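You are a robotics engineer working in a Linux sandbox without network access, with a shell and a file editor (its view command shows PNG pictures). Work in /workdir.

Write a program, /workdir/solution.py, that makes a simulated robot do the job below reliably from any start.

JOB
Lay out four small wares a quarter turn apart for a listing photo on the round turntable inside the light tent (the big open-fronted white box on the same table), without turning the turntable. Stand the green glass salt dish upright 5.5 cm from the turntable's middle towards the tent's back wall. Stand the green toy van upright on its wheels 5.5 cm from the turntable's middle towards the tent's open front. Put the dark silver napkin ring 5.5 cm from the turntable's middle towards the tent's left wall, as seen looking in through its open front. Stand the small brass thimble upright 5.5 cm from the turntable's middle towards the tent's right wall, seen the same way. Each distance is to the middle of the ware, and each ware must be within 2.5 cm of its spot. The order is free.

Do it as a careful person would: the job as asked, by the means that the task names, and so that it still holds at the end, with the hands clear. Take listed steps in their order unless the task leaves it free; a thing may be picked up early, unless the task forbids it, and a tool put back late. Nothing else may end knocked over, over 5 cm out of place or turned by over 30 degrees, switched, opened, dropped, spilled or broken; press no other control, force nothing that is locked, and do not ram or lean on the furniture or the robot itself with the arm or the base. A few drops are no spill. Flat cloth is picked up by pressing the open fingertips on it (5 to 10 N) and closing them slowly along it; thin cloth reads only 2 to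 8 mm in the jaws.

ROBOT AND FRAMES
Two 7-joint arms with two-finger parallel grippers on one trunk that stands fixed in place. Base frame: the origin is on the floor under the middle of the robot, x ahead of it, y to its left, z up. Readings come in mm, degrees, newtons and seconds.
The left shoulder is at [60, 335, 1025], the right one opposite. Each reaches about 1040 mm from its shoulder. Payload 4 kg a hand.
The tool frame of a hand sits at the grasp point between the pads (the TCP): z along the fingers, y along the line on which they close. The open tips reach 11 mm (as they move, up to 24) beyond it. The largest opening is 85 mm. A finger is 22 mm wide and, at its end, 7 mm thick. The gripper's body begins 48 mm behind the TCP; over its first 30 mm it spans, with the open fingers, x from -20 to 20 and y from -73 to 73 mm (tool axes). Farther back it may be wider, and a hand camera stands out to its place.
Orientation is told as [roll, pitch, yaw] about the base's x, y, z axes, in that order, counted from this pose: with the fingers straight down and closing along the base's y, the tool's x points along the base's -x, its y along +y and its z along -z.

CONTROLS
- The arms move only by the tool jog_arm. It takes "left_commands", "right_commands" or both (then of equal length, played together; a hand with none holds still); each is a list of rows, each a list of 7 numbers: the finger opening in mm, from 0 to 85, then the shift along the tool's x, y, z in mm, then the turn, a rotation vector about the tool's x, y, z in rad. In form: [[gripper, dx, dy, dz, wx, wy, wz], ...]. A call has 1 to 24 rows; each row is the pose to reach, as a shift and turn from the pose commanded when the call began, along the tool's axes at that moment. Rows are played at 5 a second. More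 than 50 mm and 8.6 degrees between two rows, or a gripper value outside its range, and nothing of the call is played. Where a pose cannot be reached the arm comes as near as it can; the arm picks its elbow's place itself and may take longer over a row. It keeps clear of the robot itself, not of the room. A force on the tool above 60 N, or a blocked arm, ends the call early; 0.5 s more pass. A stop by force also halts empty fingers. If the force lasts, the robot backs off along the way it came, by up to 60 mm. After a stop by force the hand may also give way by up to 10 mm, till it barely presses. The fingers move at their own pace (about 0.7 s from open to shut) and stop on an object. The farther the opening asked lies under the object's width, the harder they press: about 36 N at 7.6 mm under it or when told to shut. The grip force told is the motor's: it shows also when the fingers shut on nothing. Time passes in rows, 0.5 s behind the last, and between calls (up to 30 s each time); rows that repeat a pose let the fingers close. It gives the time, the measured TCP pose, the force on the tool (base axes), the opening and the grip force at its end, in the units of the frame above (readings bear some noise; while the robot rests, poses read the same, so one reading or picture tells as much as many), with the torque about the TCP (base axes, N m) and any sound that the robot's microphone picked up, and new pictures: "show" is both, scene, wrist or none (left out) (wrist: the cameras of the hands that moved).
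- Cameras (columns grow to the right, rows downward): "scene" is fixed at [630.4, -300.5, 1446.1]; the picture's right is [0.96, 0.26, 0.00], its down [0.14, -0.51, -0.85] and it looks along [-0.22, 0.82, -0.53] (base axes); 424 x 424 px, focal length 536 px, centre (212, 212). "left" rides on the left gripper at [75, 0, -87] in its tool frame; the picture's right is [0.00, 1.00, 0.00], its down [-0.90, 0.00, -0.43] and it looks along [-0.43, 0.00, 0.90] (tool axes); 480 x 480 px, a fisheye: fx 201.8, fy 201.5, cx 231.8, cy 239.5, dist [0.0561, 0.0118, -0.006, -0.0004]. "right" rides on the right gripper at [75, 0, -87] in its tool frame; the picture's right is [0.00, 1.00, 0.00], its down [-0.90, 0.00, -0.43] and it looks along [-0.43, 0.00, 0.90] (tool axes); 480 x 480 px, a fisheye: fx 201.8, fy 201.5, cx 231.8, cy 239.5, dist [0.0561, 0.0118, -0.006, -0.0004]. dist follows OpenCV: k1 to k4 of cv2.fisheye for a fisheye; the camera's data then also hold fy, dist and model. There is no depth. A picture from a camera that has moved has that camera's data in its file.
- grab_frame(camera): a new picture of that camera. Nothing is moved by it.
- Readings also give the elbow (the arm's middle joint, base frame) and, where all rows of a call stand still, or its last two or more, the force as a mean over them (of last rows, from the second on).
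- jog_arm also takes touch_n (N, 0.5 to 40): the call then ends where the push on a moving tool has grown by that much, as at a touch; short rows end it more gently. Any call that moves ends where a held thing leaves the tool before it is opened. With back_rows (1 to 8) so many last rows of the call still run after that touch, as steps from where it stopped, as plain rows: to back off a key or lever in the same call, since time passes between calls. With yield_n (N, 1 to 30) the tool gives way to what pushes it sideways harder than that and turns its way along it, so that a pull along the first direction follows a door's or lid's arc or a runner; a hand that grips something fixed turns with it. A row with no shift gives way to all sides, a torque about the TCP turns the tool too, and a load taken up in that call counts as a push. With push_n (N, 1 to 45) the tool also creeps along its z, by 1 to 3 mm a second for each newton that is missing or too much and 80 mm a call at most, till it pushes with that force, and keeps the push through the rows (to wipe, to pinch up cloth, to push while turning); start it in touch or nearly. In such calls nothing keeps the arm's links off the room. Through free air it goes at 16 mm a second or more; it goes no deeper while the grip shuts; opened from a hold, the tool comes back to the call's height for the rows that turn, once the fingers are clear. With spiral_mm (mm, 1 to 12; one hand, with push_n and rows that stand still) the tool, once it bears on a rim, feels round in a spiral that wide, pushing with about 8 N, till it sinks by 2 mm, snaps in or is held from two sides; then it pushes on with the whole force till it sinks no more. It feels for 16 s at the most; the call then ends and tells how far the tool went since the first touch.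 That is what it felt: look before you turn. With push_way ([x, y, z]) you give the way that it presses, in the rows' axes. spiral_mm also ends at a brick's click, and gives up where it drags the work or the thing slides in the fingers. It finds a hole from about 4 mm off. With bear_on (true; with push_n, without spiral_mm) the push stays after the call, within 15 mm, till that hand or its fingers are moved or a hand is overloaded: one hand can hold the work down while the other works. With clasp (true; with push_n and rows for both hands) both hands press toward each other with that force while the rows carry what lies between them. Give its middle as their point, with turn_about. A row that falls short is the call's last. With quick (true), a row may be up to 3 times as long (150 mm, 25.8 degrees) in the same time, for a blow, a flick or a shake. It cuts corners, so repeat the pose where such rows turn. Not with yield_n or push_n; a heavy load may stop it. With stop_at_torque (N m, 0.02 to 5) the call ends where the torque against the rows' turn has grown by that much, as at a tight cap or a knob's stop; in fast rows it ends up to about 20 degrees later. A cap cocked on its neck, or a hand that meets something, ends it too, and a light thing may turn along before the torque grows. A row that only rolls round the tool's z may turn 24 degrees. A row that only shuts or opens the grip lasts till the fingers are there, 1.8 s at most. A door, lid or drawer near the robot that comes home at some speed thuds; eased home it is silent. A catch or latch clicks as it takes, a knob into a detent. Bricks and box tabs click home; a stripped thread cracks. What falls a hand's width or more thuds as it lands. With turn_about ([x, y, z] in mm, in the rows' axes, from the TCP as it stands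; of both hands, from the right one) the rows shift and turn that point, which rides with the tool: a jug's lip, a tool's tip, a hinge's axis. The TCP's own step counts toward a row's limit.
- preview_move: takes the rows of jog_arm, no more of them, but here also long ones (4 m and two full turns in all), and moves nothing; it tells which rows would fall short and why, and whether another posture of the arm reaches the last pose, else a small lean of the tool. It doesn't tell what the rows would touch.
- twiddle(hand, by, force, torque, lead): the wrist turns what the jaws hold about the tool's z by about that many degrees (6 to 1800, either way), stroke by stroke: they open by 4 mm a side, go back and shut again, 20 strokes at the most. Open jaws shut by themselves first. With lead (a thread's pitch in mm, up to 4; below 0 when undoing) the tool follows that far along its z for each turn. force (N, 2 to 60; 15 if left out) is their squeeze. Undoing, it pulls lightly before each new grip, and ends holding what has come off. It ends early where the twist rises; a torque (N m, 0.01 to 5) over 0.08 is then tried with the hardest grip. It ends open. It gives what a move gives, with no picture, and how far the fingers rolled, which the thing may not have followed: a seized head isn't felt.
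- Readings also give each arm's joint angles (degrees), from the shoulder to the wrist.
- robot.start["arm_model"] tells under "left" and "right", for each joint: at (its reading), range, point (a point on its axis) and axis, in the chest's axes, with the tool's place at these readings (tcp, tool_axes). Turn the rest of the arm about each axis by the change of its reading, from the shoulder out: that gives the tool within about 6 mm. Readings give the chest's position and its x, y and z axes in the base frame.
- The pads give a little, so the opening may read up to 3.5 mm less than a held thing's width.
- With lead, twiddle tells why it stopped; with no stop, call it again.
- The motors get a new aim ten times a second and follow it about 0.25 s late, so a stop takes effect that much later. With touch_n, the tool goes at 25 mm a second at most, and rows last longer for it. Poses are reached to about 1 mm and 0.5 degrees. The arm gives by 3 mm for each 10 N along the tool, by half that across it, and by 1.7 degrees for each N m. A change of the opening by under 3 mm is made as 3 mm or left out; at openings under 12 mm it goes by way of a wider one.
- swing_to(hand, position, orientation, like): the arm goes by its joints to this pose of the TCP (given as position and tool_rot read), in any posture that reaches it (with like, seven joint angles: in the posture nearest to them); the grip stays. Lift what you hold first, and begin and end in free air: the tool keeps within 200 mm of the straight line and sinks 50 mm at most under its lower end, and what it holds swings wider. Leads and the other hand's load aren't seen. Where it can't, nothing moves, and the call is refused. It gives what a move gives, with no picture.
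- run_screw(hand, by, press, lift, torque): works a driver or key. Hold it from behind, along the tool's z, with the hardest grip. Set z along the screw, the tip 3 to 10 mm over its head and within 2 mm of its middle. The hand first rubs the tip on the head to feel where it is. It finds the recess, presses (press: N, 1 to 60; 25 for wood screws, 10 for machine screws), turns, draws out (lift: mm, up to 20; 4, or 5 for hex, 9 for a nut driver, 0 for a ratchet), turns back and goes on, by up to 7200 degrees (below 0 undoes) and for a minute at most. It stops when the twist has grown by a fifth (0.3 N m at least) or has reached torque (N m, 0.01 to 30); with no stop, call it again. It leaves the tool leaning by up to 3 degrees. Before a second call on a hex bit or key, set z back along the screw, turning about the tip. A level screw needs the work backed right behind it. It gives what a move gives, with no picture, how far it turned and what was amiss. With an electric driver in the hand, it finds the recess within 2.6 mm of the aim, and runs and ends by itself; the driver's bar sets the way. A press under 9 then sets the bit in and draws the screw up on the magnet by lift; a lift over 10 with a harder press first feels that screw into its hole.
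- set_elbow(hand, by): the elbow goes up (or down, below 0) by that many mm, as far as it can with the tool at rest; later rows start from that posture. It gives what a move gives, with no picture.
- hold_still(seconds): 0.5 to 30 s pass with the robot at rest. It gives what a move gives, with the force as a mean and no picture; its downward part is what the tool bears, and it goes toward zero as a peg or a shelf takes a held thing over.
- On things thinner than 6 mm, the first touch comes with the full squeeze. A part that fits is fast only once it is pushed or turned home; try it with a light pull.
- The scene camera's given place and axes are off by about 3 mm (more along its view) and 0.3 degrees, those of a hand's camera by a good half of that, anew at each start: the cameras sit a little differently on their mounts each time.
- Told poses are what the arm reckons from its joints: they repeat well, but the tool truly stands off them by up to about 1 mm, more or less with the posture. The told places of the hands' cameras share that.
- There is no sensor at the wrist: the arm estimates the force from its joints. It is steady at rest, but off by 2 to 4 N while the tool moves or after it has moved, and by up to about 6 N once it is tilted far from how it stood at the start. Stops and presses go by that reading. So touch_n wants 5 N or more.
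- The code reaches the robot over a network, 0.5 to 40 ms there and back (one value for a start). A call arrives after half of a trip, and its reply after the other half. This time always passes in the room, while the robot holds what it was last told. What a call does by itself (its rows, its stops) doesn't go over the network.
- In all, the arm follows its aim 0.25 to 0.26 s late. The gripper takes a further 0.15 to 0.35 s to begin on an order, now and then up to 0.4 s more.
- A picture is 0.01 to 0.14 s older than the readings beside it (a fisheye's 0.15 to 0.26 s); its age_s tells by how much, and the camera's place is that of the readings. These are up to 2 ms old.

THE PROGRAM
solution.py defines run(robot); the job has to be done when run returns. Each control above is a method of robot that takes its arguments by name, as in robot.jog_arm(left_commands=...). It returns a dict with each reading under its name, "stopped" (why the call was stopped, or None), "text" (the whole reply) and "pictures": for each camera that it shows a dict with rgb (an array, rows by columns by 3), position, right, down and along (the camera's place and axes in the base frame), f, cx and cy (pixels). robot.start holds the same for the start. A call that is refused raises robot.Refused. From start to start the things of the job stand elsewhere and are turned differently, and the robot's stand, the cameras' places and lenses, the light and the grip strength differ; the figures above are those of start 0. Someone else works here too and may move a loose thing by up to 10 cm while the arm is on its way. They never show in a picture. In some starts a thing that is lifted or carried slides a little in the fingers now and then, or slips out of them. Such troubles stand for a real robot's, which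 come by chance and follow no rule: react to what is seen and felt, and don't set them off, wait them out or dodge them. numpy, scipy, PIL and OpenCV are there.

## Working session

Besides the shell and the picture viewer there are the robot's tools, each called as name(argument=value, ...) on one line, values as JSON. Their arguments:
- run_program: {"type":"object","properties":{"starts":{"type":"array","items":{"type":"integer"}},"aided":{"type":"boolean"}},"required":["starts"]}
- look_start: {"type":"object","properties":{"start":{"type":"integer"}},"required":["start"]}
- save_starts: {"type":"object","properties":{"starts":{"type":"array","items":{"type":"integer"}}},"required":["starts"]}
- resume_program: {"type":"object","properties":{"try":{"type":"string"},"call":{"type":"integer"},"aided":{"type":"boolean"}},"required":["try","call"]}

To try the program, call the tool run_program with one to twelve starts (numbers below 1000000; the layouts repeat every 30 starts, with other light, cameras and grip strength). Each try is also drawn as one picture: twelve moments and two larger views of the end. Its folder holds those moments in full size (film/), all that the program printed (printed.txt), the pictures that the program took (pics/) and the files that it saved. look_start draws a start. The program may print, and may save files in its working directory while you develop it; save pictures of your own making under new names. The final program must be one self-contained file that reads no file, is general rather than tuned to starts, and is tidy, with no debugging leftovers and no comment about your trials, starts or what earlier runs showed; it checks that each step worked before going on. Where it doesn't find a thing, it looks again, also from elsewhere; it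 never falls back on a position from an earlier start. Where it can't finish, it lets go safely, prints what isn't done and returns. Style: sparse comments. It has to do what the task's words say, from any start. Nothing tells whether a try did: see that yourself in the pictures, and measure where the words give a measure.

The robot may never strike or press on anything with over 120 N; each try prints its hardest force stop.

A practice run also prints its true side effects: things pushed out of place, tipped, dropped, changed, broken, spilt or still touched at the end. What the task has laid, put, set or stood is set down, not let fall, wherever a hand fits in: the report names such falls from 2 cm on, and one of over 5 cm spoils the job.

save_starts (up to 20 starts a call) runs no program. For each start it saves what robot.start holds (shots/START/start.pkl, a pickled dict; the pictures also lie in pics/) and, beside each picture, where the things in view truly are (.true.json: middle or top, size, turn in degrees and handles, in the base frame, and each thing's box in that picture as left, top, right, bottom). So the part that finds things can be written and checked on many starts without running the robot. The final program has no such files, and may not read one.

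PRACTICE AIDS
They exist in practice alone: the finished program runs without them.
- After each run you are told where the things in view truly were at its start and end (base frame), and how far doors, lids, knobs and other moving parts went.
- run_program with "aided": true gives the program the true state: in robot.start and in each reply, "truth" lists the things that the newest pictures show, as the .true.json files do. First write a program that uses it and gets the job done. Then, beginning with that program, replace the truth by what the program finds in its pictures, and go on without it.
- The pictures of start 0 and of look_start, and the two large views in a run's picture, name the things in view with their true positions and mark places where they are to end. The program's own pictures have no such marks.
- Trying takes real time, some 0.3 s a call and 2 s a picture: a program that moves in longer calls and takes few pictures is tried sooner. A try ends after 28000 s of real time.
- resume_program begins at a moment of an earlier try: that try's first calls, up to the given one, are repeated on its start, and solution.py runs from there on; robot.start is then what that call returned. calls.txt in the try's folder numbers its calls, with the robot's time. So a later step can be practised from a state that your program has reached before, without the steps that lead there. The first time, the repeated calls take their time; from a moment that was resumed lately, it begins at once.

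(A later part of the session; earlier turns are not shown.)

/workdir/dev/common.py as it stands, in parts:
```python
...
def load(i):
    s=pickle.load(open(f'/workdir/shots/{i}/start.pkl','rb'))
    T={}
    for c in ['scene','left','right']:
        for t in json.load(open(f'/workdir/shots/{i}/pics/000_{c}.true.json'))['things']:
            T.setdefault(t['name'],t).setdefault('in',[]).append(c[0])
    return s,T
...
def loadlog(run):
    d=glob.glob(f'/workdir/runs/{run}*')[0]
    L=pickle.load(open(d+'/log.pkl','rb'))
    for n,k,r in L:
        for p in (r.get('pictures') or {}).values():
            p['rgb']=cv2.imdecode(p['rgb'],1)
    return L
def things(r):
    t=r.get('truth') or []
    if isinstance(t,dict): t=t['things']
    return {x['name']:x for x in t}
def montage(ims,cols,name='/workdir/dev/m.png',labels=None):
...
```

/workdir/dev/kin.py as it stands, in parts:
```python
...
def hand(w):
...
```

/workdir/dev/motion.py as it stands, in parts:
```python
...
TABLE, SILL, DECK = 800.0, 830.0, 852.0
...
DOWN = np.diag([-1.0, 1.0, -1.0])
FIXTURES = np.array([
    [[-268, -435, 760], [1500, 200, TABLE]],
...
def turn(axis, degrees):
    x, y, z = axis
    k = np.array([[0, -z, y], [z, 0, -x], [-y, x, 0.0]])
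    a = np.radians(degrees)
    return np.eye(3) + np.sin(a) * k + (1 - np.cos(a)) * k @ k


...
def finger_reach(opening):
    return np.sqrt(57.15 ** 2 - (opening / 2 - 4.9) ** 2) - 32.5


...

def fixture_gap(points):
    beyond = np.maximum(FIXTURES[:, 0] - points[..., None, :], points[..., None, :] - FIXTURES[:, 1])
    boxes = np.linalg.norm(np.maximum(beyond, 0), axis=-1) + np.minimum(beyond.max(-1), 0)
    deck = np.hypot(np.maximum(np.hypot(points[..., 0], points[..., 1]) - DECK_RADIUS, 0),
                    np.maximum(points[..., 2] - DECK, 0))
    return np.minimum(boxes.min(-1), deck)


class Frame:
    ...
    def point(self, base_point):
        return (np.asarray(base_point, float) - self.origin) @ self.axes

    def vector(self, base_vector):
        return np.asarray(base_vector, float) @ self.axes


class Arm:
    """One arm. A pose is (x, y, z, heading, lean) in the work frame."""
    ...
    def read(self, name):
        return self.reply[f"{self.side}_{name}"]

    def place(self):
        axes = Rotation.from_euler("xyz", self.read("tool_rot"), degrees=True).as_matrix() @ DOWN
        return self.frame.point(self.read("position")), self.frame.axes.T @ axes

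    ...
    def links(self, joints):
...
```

View /workdir/dev/m.png

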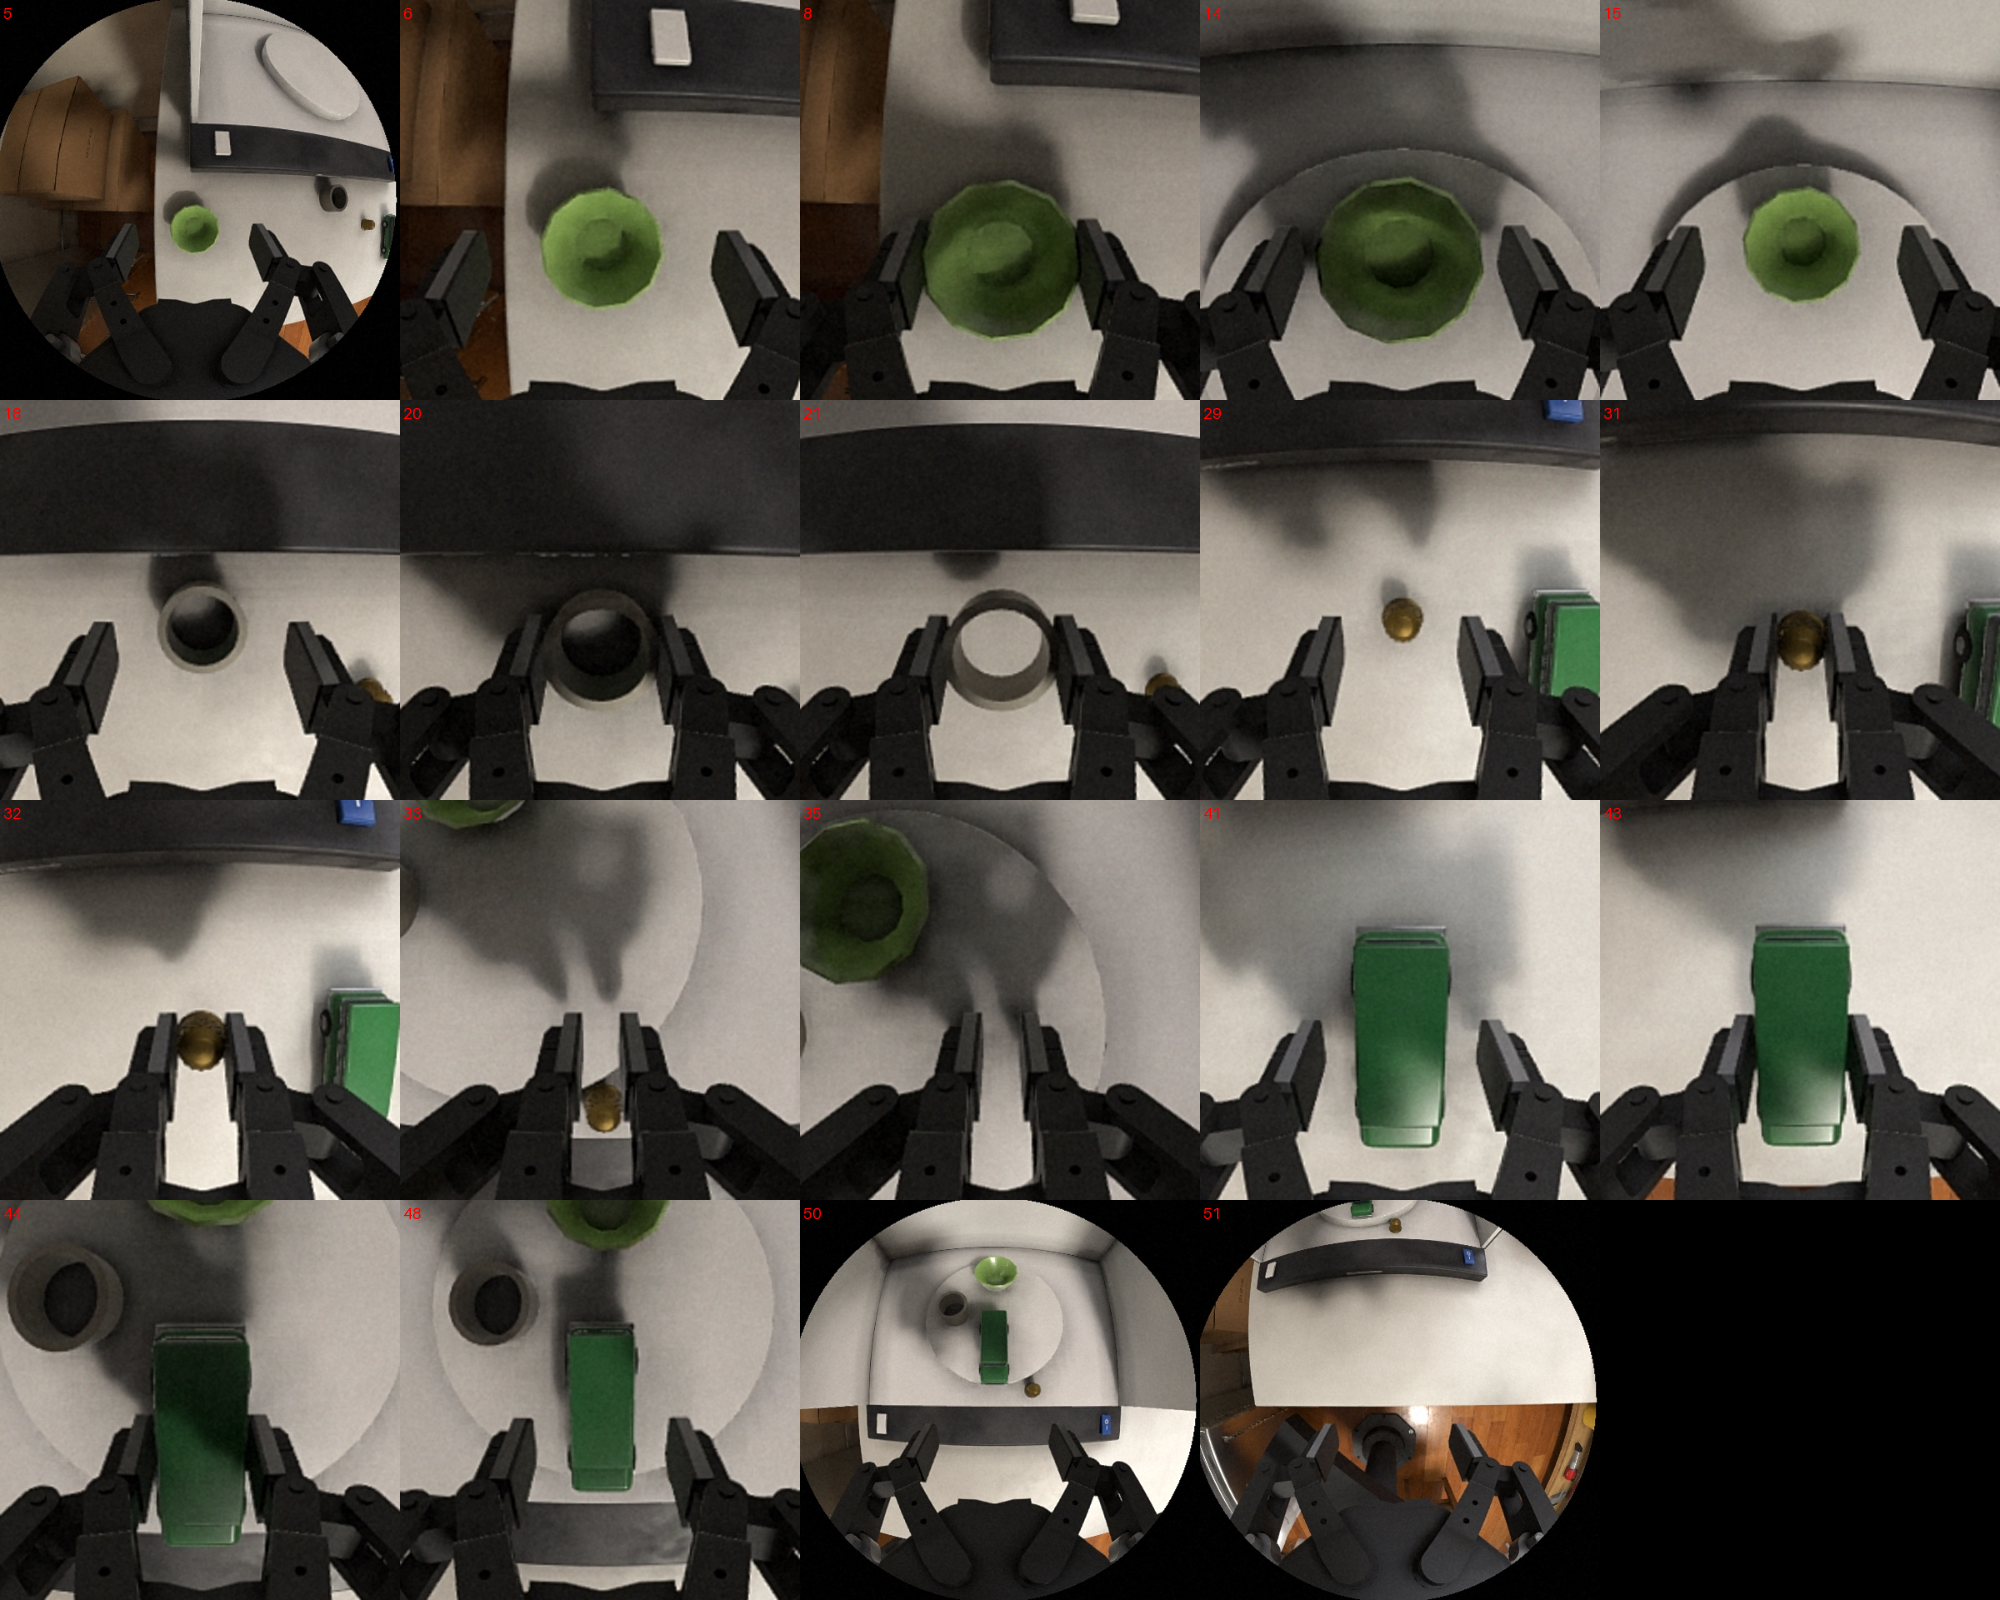

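```bash
cd /workdir/dev; cat > t_ik.py <<'E'
from common import *
from motion import *
L=loadlog('003')
class Rb: start=L[0][2]
tt=things(L[0][2])['photo turntable top']
arm=Arm(Rb,'left',Frame(tt['top'][0],tt['top'][1],tt['yaw']))
def solve(q,p,R,its=2):
    for _ in range(its):
        P,A,t,T=arm.links(q)
        e=np.r_[(p-t)/300,Rotation.from_matrix(R@T.T).as_rotvec()]
        J=np.vstack([np.cross(A,t-P).T/300,A.T])
        q=q+np.degrees(J.T@np.linalg.solve(J@J.T+1e-3*np.eye(6),e))
    return q
for (n0,k0,r0),(n,k,r) in zip(L[:-1],L[1:]):
    if 'left_commands' not in k: continue
    arm.reply=r0; p,R=arm.place(); q=np.array(r0['left_joint angles'])
    for row in k['left_commands']:
        q=solve(q,p+R@row[1:4],R@Rotation.from_rotvec(row[4:]).as_matrix())
    qa=np.array(r['left_joint angles'])
    if np.linalg.norm(k['left_commands'][-1][1:4])>100:
        P=arm.links(qa)[0]
        print(q.round(),qa.round(),(arm.links(q)[0][3]-P[3]).round(),P[3].round(),P[5].round())
E
python3 t_ik.py
```

```text
[  19.   10.   35.   97.   -6.   75. -163.] [  18.   10.   34.   97.   -5.   75. -163.] [ 1.  0. -0.] [-149. -616. 1439.] [   0. -351. 1360.]
[-41.   8.   5. 138. -20.   4.  21.] [-47.   8.  -0. 138.  -9.   4.  10.] [5. 0. 0.] [-218. -596. 1442.] [-215. -421. 1180.]
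[ -1.  50.  44.  77. -38.  37.   5.] [ -2.  50.  42.  77. -36.  36.   3.] [ 6. -1. -4.] [   5. -414. 1294.] [  -0. -127. 1165.]
[ 50.  24.  71. 124. -21.  22. -13.] [ 50.  24.  71. 123. -21.  22. -13.] [ 0. -2. -0.] [ -34. -659. 1406.] [  -0. -415. 1211.]
[ -7.  48.  44.  76. -37.  49.  10.] [ -8.  48.  42.  76. -35.  49.   8.] [ 4. -1. -2.] [ -25. -399. 1303.] [ -55. -109. 1183.]
[ 37.  23.  61. 116. -19.  36. -12.] [ 38.  23.  61. 116. -19.  35. -12.] [ 0.  1. -0.] [ -46. -624. 1411.] [-1.000e+00 -3.720e+02  1.228e+03]
[ 43.  34.  57. 107. -25.  39. -22.] [ 43.  34.  58. 107. -25.  39. -22.] [-1.  1.  1.] [  27. -638. 1371.] [ 105. -384. 1203.]
[  0.  53.  43.  65. -32.  54.  -6.] [  7.  47.  44.  80. -32.  47.  -5.] [ -5.  48. -35.] [  28. -459. 1310.] [  54. -172. 1184.]
[ 36.  22.  58. 116. -16.  35. -16.] [ 36.  21.  58. 116. -16.  35. -16.] [ 1.  1. -0.] [ -56. -621. 1415.] [  -0. -373. 1230.]
[ 43.  39.  51.  93. -24.  51. -32.] [ 42.  39.  52.  93. -24.  52. -32.] [-1. -1.  1.] [  57. -634. 1348.] [ 192. -386. 1210.]
[ -1.  46.  41.  77. -31.  53.   0.] [ -1.  46.  41.  77. -31.  53.   0.] [-0. -1.  1.] [  -5. -428. 1314.] [-1.000e+00 -1.380e+02  1.192e+03]
[ 29.  23.  54. 111. -18.  43. -13.] [ 29.  22.  54. 111. -17.  43. -13.] [ 1.  0. -0.] [ -54. -601. 1412.] [  -0. -344. 1240.]
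[ 19.  29.  51. 101. -22.  37.  -7.] [ 18.  29.  50. 101. -22.  37.  -7.] [ 1. -1. -0.] [ -29. -554. 1391.] [  -0. -280. 1240.]
[ 69.   8.  67. 113.   1.  56. -48.] [ 69.   8.  67. 113.   2.  56. -48.] [ 3. -1. -0.] [-149. -671. 1441.] [  49. -470. 1302.]
```

save_starts(starts=[31,33,36,39,40,44,47,54,57,59,62,69,77,84,87,89,107,114,117,119])

```text
shots/31: start.pkl, pics/000_scene.true.json, pics/000_right.true.json, pics/000_left.true.json
shots/33: start.pkl, pics/000_scene.true.json, pics/000_right.true.json, pics/000_left.true.json
shots/36: start.pkl, pics/000_scene.true.json, pics/000_right.true.json, pics/000_left.true.json
shots/39: start.pkl, pics/000_scene.true.json, pics/000_right.true.json, pics/000_left.true.json
shots/40: start.pkl, pics/000_scene.true.json, pics/000_right.true.json, pics/000_left.true.json
shots/44: start.pkl, pics/000_scene.true.json, pics/000_right.true.json, pics/000_left.true.json
shots/47: start.pkl, pics/000_scene.true.json, pics/000_right.true.json, pics/000_left.true.json
shots/54: start.pkl, pics/000_scene.true.json, pics/000_right.true.json, pics/000_left.true.json
shots/57: start.pkl, pics/000_scene.true.json, pics/000_right.true.json, pics/000_left.true.json
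shots/59: start.pkl, pics/000_scene.true.json, pics/000_right.true.json, pics/000_left.true.json
shots/62: start.pkl, pics/000_scene.true.json, pics/000_right.true.json, pics/000_left.true.json
shots/69: start.pkl, pics/000_scene.true.json, pics/000_right.true.json, pics/000_left.true.json
shots/77: start.pkl, pics/000_scene.true.json, pics/000_right.true.json, pics/000_left.true.json
shots/84: start.pkl, pics/000_scene.true.json, pics/000_right.true.json, pics/000_left.true.json
shots/87: start.pkl, pics/000_scene.true.json, pics/000_right.true.json, pics/000_left.true.json
shots/89: start.pkl, pics/000_scene.true.json, pics/000_right.true.json, pics/000_left.true.json
shots/107: start.pkl, pics/000_scene.true.json, pics/000_right.true.json, pics/000_left.true.json
shots/114: start.pkl, pics/000_scene.true.json, pics/000_right.true.json, pics/000_left.true.json
shots/117: start.pkl, pics/000_scene.true.json, pics/000_right.true.json, pics/000_left.true.json
shots/119: start.pkl, pics/000_scene.true.json, pics/000_right.true.json, pics/000_left.true.json
```

```bash
cd /workdir/dev; cat > vis_tent.py <<'E'


class View:
    """A picture with its camera's place in a frame; `opening` hides the camera's own hand."""

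    def __init__(self, picture, frame, opening=None):
        self.lens = picture
        self.rgb = np.asarray(picture["rgb"], np.float32)
        self.eye = frame.point(picture["position"])
        self.axes = frame.vector([picture["right"], picture["down"], picture["along"]])
        self.focal = np.array([picture["f"], picture.get("fy") or picture["f"]])
        self.middle = np.array([picture["cx"], picture["cy"]])
        self.fisheye = picture.get("model") == "fisheye"
        self.light = np.log(cv2.GaussianBlur(self.rgb.mean(2), (0, 0), 0.7) + 12)
        self.usable = np.ones(self.light.shape, bool)
        if self.fisheye:
            self.usable = self.lit_circle() & ~self.own_hand(opening)

    def lit_circle(self):
        rows, columns = np.indices(self.light.shape)
        return np.hypot(columns - self.middle[0], rows - self.middle[1]) < 1.15 * self.focal[0]

    def own_hand(self, opening):
        mask = np.zeros(self.light.shape, np.uint8)
        for part in hand_outline(opening):
            hull = cv2.convexHull(self.pixels((part - HAND_EYE) @ HAND_EYE_AXES.T).astype(np.int32))
            cv2.fillConvexPoly(mask, hull, 1)
        return cv2.dilate(mask, np.ones((7, 7), np.uint8)) > 0

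    def bend(self, angle):
        square = angle ** 2
        return angle * (1 + square * np.polyval(np.asarray(self.lens["dist"])[::-1], square))

    def pixels(self, local):
        if not self.fisheye:
            return self.middle + self.focal * local[..., :2] / np.maximum(local[..., 2:], 1.0)
        off_axis = np.hypot(local[..., :1], local[..., 1:2]) + 1e-9
        angle = np.minimum(np.arctan2(off_axis, local[..., 2:]), 1.6)
        return self.middle + self.focal * local[..., :2] * self.bend(angle) / off_axis

    def project(self, points):
        return self.pixels((points - self.eye) @ self.axes.T)

    def rays(self, pixels):
        flat = (pixels - self.middle) / self.focal
        radius = np.linalg.norm(flat, axis=-1, keepdims=True) + 1e-9
        angles = np.linspace(0, 1.5, 300)
        angle = np.interp(radius, self.bend(angles), angles) if self.fisheye else np.arctan(radius)
        return np.concatenate([flat / radius * np.sin(angle), np.cos(angle)], -1) @ self.axes

    def on_level(self, pixels, height):
        rays = self.rays(np.asarray(pixels, float))
        return self.eye + rays * (height - self.eye[2]) / np.minimum(rays[..., 2:], -1e-3)

    def sample(self, image, pixels):
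        """The image at these pixels, and nan where the picture shows nothing of use."""
        at = [pixels[..., 1], pixels[..., 0]]
        seen = ndimage.map_coordinates(self.usable, at, order=0, cval=0)
        return np.where(seen, ndimage.map_coordinates(image, at, order=1), np.nan)


def grid(xs, ys, z):
    x, y = np.meshgrid(xs, ys)
    return np.stack([x, y, np.full(x.shape, float(z))], -1)


def guess_tent(views):
    """The black sill, between two light strips and with a blue switch at its right end."""
    cell = 6.0
    plane = grid(np.arange(0, 1100, cell), np.arange(-1100, 1100, cell), SILL)
    local = grid(np.arange(-40, 41) * cell, np.arange(-40, 41) * cell, 0)
    maps = []
    for view in views:
        pixels = view.project(plane)
        light = view.sample(view.light, pixels)
        blue = view.sample(np.log((view.rgb[..., 2] + 12) / (view.rgb[..., 0] + 12)), pixels)
        middle = np.log(np.percentile(view.rgb.mean(2)[view.usable], 85) + 12) - 0.85
        maps.append(np.nan_to_num([np.clip((light - middle) / 0.3, -1, 1), np.clip(blue / 0.6 - 0.3, 0, 1)]))
    light, blue = np.sum(maps, 0).astype(np.float32)
    best = (-np.inf, None)
    for yaw in range(0, 360, 3):
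        x, y, _ = np.moveaxis(local @ turn((0, 0, 1), yaw), -1, 0)

        def mean(image, where):
            return cv2.filter2D(image, -1, (where / where.sum()).astype(np.float32), borderType=cv2.BORDER_CONSTANT)

        along = abs(x) < 200
        sill = mean(light, (abs(x) < 215) & (abs(y) < 22) & (abs(abs(x) - 180) > 18))
        behind, before = mean(light, along & (abs(y - 50) < 16)), mean(light, along & (abs(y + 80) < 16))
        switch = mean(blue, (abs(x - 180) < 12) & (abs(y - 2) < 14))
        score = np.minimum(behind, before) + behind / 2 - 1.5 * sill + 1.5 * switch
        row, column = np.unravel_index(score.argmax(), score.shape)
        if score[row, column] > best[0]:
            best = score[row, column], (*(plane[row, column] + turn((0, 0, 1), yaw) @ (0, 162, 0))[:2], yaw)
    return np.array(best[1])


def sill_edges(eye):
    """Points on the sill's outline as seen from `eye`, and the way from dark to light at each."""
    across = np.linspace(-200, 200, 41)
    front = TABLE if eye[1] < -190 else SILL
    points = [(x, -135.5, SILL) for x in across] + [(x, -190, front) for x in across]
    ways = [(0, 1, 0)] * 41 + [(0, -1, 0)] * 41
    for s in (-1, 1):
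        points += [(s * 220, y, TABLE if s * eye[0] > 220 else SILL) for y in np.linspace(-184, -146, 10)]
        ways += [(s, 0, 0)] * 10
    return np.array(points, float), np.array(ways, float)


def fit_tent(views, tent):
    """Fits (x, y, yaw) to the sill's edges; also gives the share of the outline that agrees."""
    for reach in (24.0, 10.0, 5.0, 5.0):
        frame = Frame(*tent)
        offsets = np.linspace(-reach, reach, 41)
        slopes, shifts, weights = [], [], []
        for view in views:
            eye = frame.point(view.eye)
            points, ways = sill_edges(eye)
            lines = (points[:, None] + ways[:, None] * offsets[:, None]) @ frame.axes.T + frame.origin
            profile = np.exp(view.sample(view.light, view.project(lines)))
            seen = np.isfinite(profile).all(1)
            profile, points, ways = profile[seen], points[seen], ways[seen]
            rise = profile[:, 4:] - profile[:, :-4]
            clear = profile[:, -8:].mean(1) > 1.35 * profile[:, :8].mean(1)
            slopes.append(np.c_[ways[:, :2], np.cross(points, ways)[:, 2] * np.pi / 180])
            shifts.append(offsets[2:-2][rise.argmax(1)])
            weights.append(clear * view.focal[0] / np.linalg.norm(points - eye, axis=1) / (1 if view.fisheye else 3))
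        slopes, shifts, weights = np.vstack(slopes), np.concatenate(shifts), np.concatenate(weights)
        if (weights > 0).sum() < 20:
            return tent, 0.0
        change = optimize.least_squares(lambda c: np.r_[weights * (slopes @ c - shifts), 0.01 * c], np.zeros(3),
                                        loss="cauchy", f_scale=reach / 12).x
        tent = np.array([*(frame.origin + frame.axes[:, :2] @ change[:2])[:2], tent[2] + change[2]])
    return tent, float(np.mean((weights > 0) & (abs(slopes @ change - shifts) < 3)))
E
python3 - <<'E'
s=open('motion.py').read()
s=s.replace('''FIXTURES =''','''HAND_EYE = np.array([75.0, 0.0, -87.0])
HAND_EYE_AXES = np.array([[0, 1, 0], [-0.903, 0, -0.43], [-0.43, 0, 0.903]])
FIXTURES =''',1)
s=s.replace('''def fixture_gap''','''def box(xs, ys, zs):
    return np.array([(x, y, z) for x in xs for y in ys for z in zs], float)


def hand_outline(opening):
    """Convex pieces that cover what the hand's camera sees of the hand."""
    tip, half = finger_reach(opening), opening / 2
    parts = [box((-60, 20), np.linspace(-110, 110, 9), (-90, -64))]
    for s in (-1, 1):
        knuckle = box((-19, 19), (s * (half - 1), s * (half + 26)), (tip - 50, tip - 39))
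        parts += [box((-11, 11), (s * half, s * (half + 8)), (tip - 38, tip)),
                  np.vstack([knuckle, box((-8, 8), (s * (half + 4), s * (half + 15)), (tip - 20,))]),
                  np.vstack([knuckle, box((-19, 19), (s * 5, s * 75), (-85,))])]
    return parts


def fixture_gap''',1)
open('motion.py','w').write(s)
E
cat > t_tent.py <<'E'
from common import *
import sys,time
exec(open('motion.py').read()+open('vis_tent.py').read())
B=Frame(0,0,0)
ids=sorted(int(x) for x in os.listdir('/workdir/shots'))
for i in ids:
    s,T=load(i); t=time.time()
    views=[View(p,B,85) for p in s['pictures'].values()]
    g=guess_tent(views); f,q=fit_tent(views,g)
    tt=T['photo turntable top']; tr=np.array([*tt['top'][:2],tt['yaw']%360])
    print(i,(g-tr).round(),(f-tr).round(1),round(q,2),round(time.time()-t,1),end=' | ' if i%2==0 else '\n')
L=loadlog('003'); ims=[]
for i in (5,8,21,32,41,50,51,33):
    r=L[i][2]; v=View(r['pictures']['left'],B,r['left_gripper_width']); im=v.rgb.copy(); im[~v.usable]+=(70,0,0); ims.append(im.clip(0,255).astype(np.uint8))
    if i in (5,50,51): print(fit_tent([v],np.array([675,640,316.])))
montage(ims,4)
E
python3 t_tent.py
```

```text
0 [1. 3. 0.] [2.5 0.6 0. ] 0.55 2.7 | 1 [ 1. -2.  0.] [-0.7  7.   0. ] 0.61 2.7
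2 [-11.  -2.   0.] [-0.   1.4 -0. ] 0.29 2.6 | 3 [-5.  3.  0.] [ 2.2  2.2 -0.2] 0.47 2.6
4 [ 7. -3.  0.] [ 1.6  6.6 -0.4] 0.62 2.6 | 5 [ 0. -3.  3.] [ 0.9  1.3 -0.1] 0.46 2.6
6 [ 1. -2.  0.] [-4.5  9.9 -0. ] 0.64 2.6 | 7 [ 7. -8.  0.] [ 2.5 -1.4 -0.2] 0.44 2.5
8 [1. 4. 0.] [ 4.   3.6 -0. ] 0.61 2.5 | 9 [1. 4. 0.] [-4.2 14.4  0. ] 0.44 2.8
10 [1. 9. 0.] [ 2.9  1.  -0.5] 0.47 2.6 | 11 [-5. 10.  0.] [-4.5  9.4  0.1] 0.53 2.6
12 [-5.  4.  0.] [-2.6  5.1  0.6] 0.51 2.2 | 13 [-5.  4.  0.] [-3.5  5.5 -0.4] 0.56 2.8
14 [-6.  3.  3.] [-1.6  3.8  0.2] 0.43 2.7 | 15 [ 1. -2.  0.] [-2.1  6.4 -0.1] 0.73 2.8
16 [-5.  3.  0.] [-0.3 -0.1 -0.4] 0.65 2.6 | 17 [ 1. -4.  0.] [ 3.2 -1.3  0.1] 0.56 2.8
18 [-5.  4.  0.] [-1.6  4.3  0.2] 0.52 2.7 | 19 [-5. -3.  0.] [ 2.2 -2.4  0.2] 0.59 2.5
20 [-12.  -3.   3.] [-1.6  4.9 -0. ] 0.53 2.3 | 21 [-5.  4.  0.] [-8.  11.2 -0.3] 0.62 2.4
22 [-5. 10.  0.] [-4.5  7.1 -0. ] 0.36 2.5 | 23 [-5.  3.  0.] [-3.4  8.   0.3] 0.66 2.6
24 [-0. -3.  0.] [ 2.4 -3.5  0.1] 0.61 2.5 | 25 [-6.  2.  3.] [-0.3  4.   0.5] 0.47 2.7
26 [-5.  9.  0.] [-4.1  9.9 -0.1] 0.77 2.5 | 27 [-0. -4.  0.] [ 1.1 -7.5  0.1] 0.42 2.6
28 [1. 4. 0.] [-0.3  4.  -0.2] 0.53 2.8 | 29 [4. 9. 3.] [ 8.2 -2.9 -0.2] 0.4 2.7
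31 [-5.  4.  0.] [-0.3  7.   0.1] 0.6 2.7
33 [ 1. -3.  0.] [-6.8 10.   0. ] 0.59 2.9
36 [ 7. -2.  0.] [ 4.3  3.1 -0. ] 0.5 2.8 | 39 [-5.  4.  0.] [2.4 5.2 0.1] 0.6 2.1
40 [-5.  3.  0.] [-1.1  4.  -0. ] 0.53 2.0 | 44 [-6.  3.  3.] [ 0.1 -0.5 -0.2] 0.45 2.0 | 47 [ -5. -10.   0.] [ 4.1 -7.2 -0.8] 0.53 2.7
54 [6. 3. 0.] [ 5.2 -1.7  0.1] 0.81 2.5 | 57 [ -0. -10.   0.] [ 0.1 -1.6  0.2] 0.38 2.8
59 [5. 2. 0.] [ 1.  -6.4 -0.2] 0.48 2.8
62 [-11.   4.   0.] [-5.1  7.2 -0.3] 0.88 2.6 | 69 [-5. -2.  0.] [ 3.2  0.7 -0. ] 0.45 1.8
77 [1. 2. 0.] [ 2.3 -0.7  0.3] 0.55 2.2
84 [ 6. -3.  0.] [ 4.6 -2.7 -0.6] 0.65 2.8 | 87 [6. 8. 0.] [ 6.7 -4.4 -0.1] 0.35 2.9
89 [-1.  2.  0.] [ 2.1 -1.  -0. ] 0.63 2.0
107 [-5. -4.  0.] [-0.6 -1.5 -0.2] 0.61 2.0
114 [-0. -3.  0.] [ 4.  -3.7 -0. ] 0.49 2.0 | 117 [-0. -4.  0.] [-0.5 -2.9 -0.2] 0.52 2.8
119 [ 5. -4.  0.] [ 1.3 -1.6 -0.2] 0.36 2.8
(array([674.81279256, 647.34693584, 315.89346757]), 0.686046511627907)
(array([674.95932321, 648.25010746, 315.01260214]), 0.6582278481012658)
(array([674.63255035, 648.4027725 , 314.95212123]), 0.5)
```

View /workdir/dev/m.png

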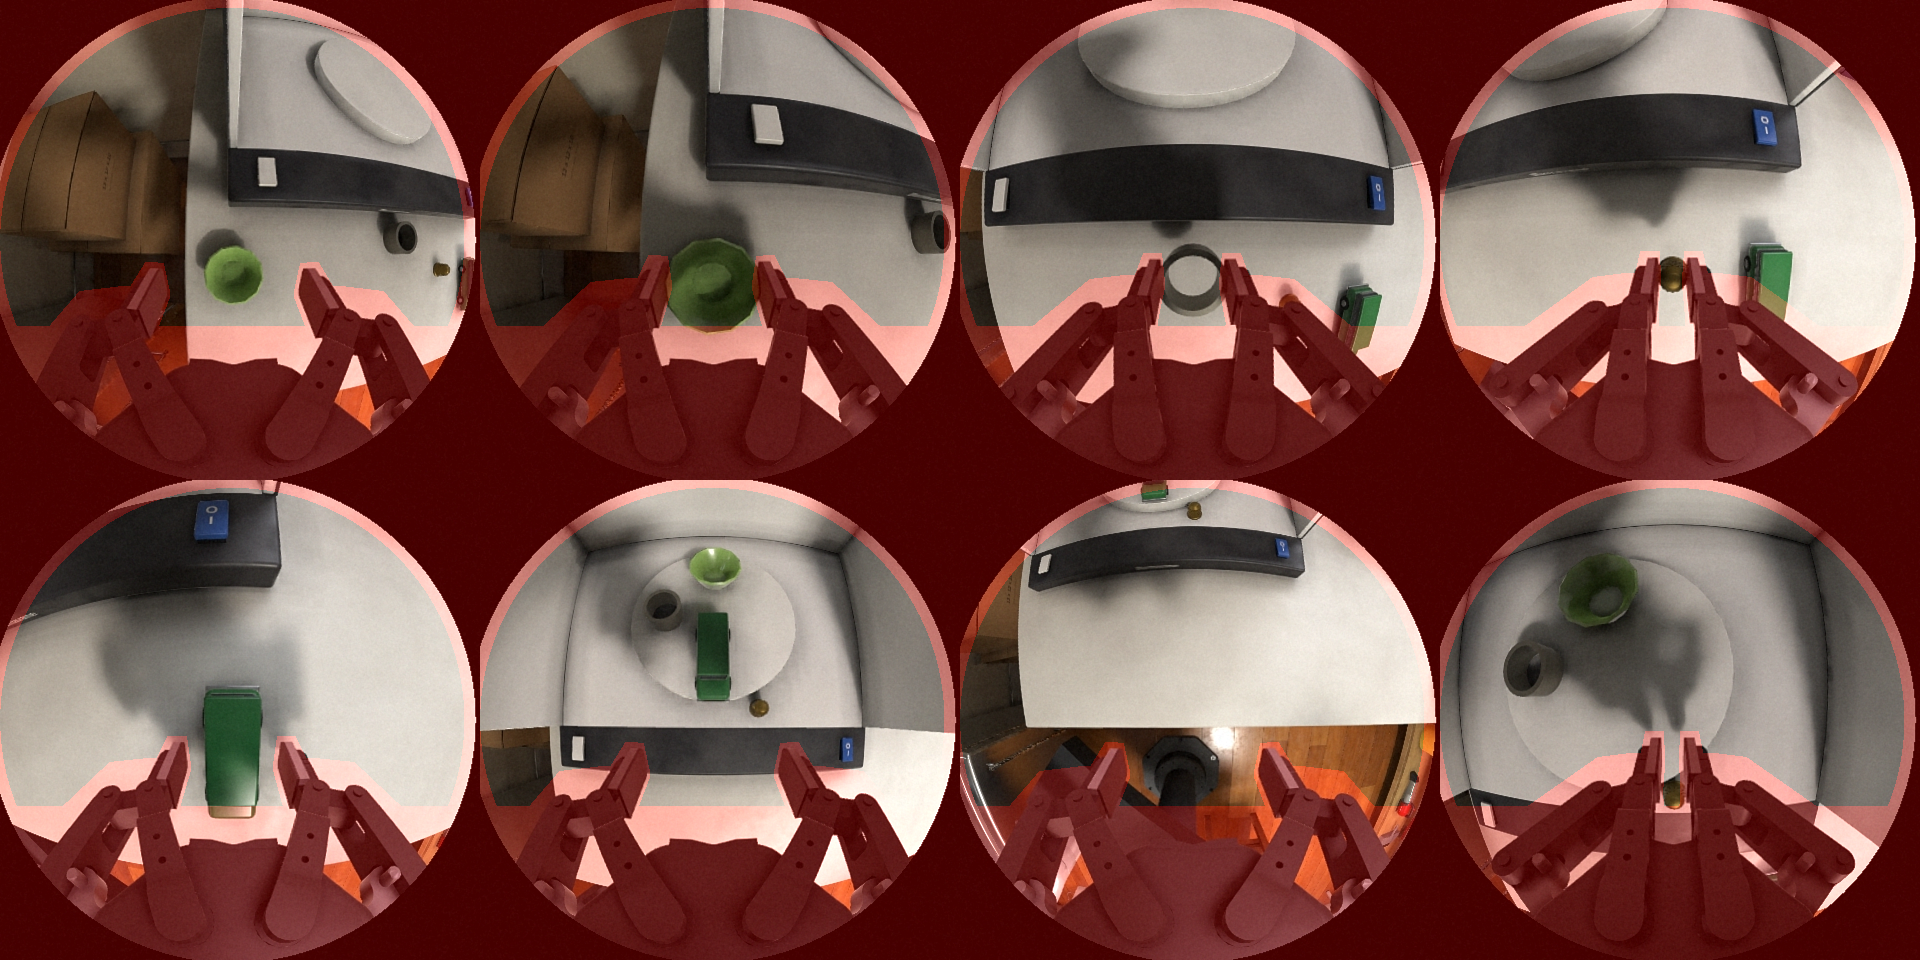

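```bash
cd /workdir/dev; python3 - <<'E'
s=open('motion.py').read()
s=s.replace("parts = [box((-60, 20), np.linspace(-110, 110, 9), (-90, -64))]","parts = [box((-60, 30), (-30, 0, 30), (-95, -74)), box((-60, 10), (-20, 20), (-70,))]")
s=s.replace("box((-19, 19), (s * 5, s * 75), (-85,))","box((-19, 19), (s * 6, s * 70), (-85,))")
s=s.replace("knuckle = box((-19, 19), (s * (half - 1), s * (half + 26)), (tip - 50, tip - 39))","knuckle = box((-19, 19), (s * half, s * (half + 26)), (tip - 50, tip - 43))")
open('motion.py','w').write(s)
E
cat > t_cal.py <<'E'
from common import *
exec(open('motion.py').read()+open('vis_tent.py').read())
res=[]
def meas(p,T,w):
    tt=T['photo turntable top']; F=Frame(*tt['top'][:2],tt['yaw']); v=View(p,F,w)
    pts,ways=sill_edges(v.eye); off=np.linspace(-12,12,97)
    pr=np.exp(v.sample(v.light,v.project(pts[:,None]+ways[:,None]*off[:,None])))
    ok=np.isfinite(pr).all(1)&(pr[:,-8:].mean(1)>1.5*pr[:,:8].mean(1))
    sh=np.where(ok,off[2:-2][np.nan_to_num(pr[:,4:]-pr[:,:-4]).argmax(1)],np.nan)
    return [np.nanmedian(sh[a:b]) for a,b in [(0,41),(41,82),(82,92),(92,102)]]
import warnings; warnings.simplefilter('ignore')
for i in sorted(int(x) for x in os.listdir('/workdir/shots')):
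    s,T=load(i); side='left' if T['photo turntable top']['top'][1]>0 else 'right'
    res.append(meas(s['pictures'][side],T,85))
print(np.nanmedian(res,0),np.nanstd(res,0))
L=loadlog('003'); ims=[]
for i in (5,8,21,32,41,50,51,33):
    r=L[i][2]; print(meas(r['pictures']['left'],things(L[0][2]),r['left_gripper_width']))
    v=View(r['pictures']['left'],Frame(0,0,0),r['left_gripper_width']); im=v.rgb.copy(); im[~v.usable]+=(70,0,0); ims.append(im.clip(0,255).astype(np.uint8)[220:])
montage(ims,4)
E
python3 t_cal.py
```

```text
[ 3.75 -0.5   0.   -2.5 ] [1.9494807  2.15774912 6.13605849 2.60099395]
[np.float64(6.5), np.float64(-2.25), np.float64(-1.75), np.float64(nan)]
[np.float64(5.75), np.float64(-2.0), np.float64(9.0), np.float64(nan)]
[np.float64(5.0), np.float64(-0.25), np.float64(nan), np.float64(-3.25)]
[np.float64(4.5), np.float64(-1.0), np.float64(nan), np.float64(-2.625)]
[np.float64(nan), np.float64(-0.5), np.float64(nan), np.float64(-0.75)]
[np.float64(5.75), np.float64(-2.0), np.float64(-4.375), np.float64(-1.625)]
[np.float64(5.75), np.float64(-1.75), np.float64(-2.875), np.float64(-2.25)]
[np.float64(7.375), np.float64(-5.75), np.float64(nan), np.float64(nan)]
```

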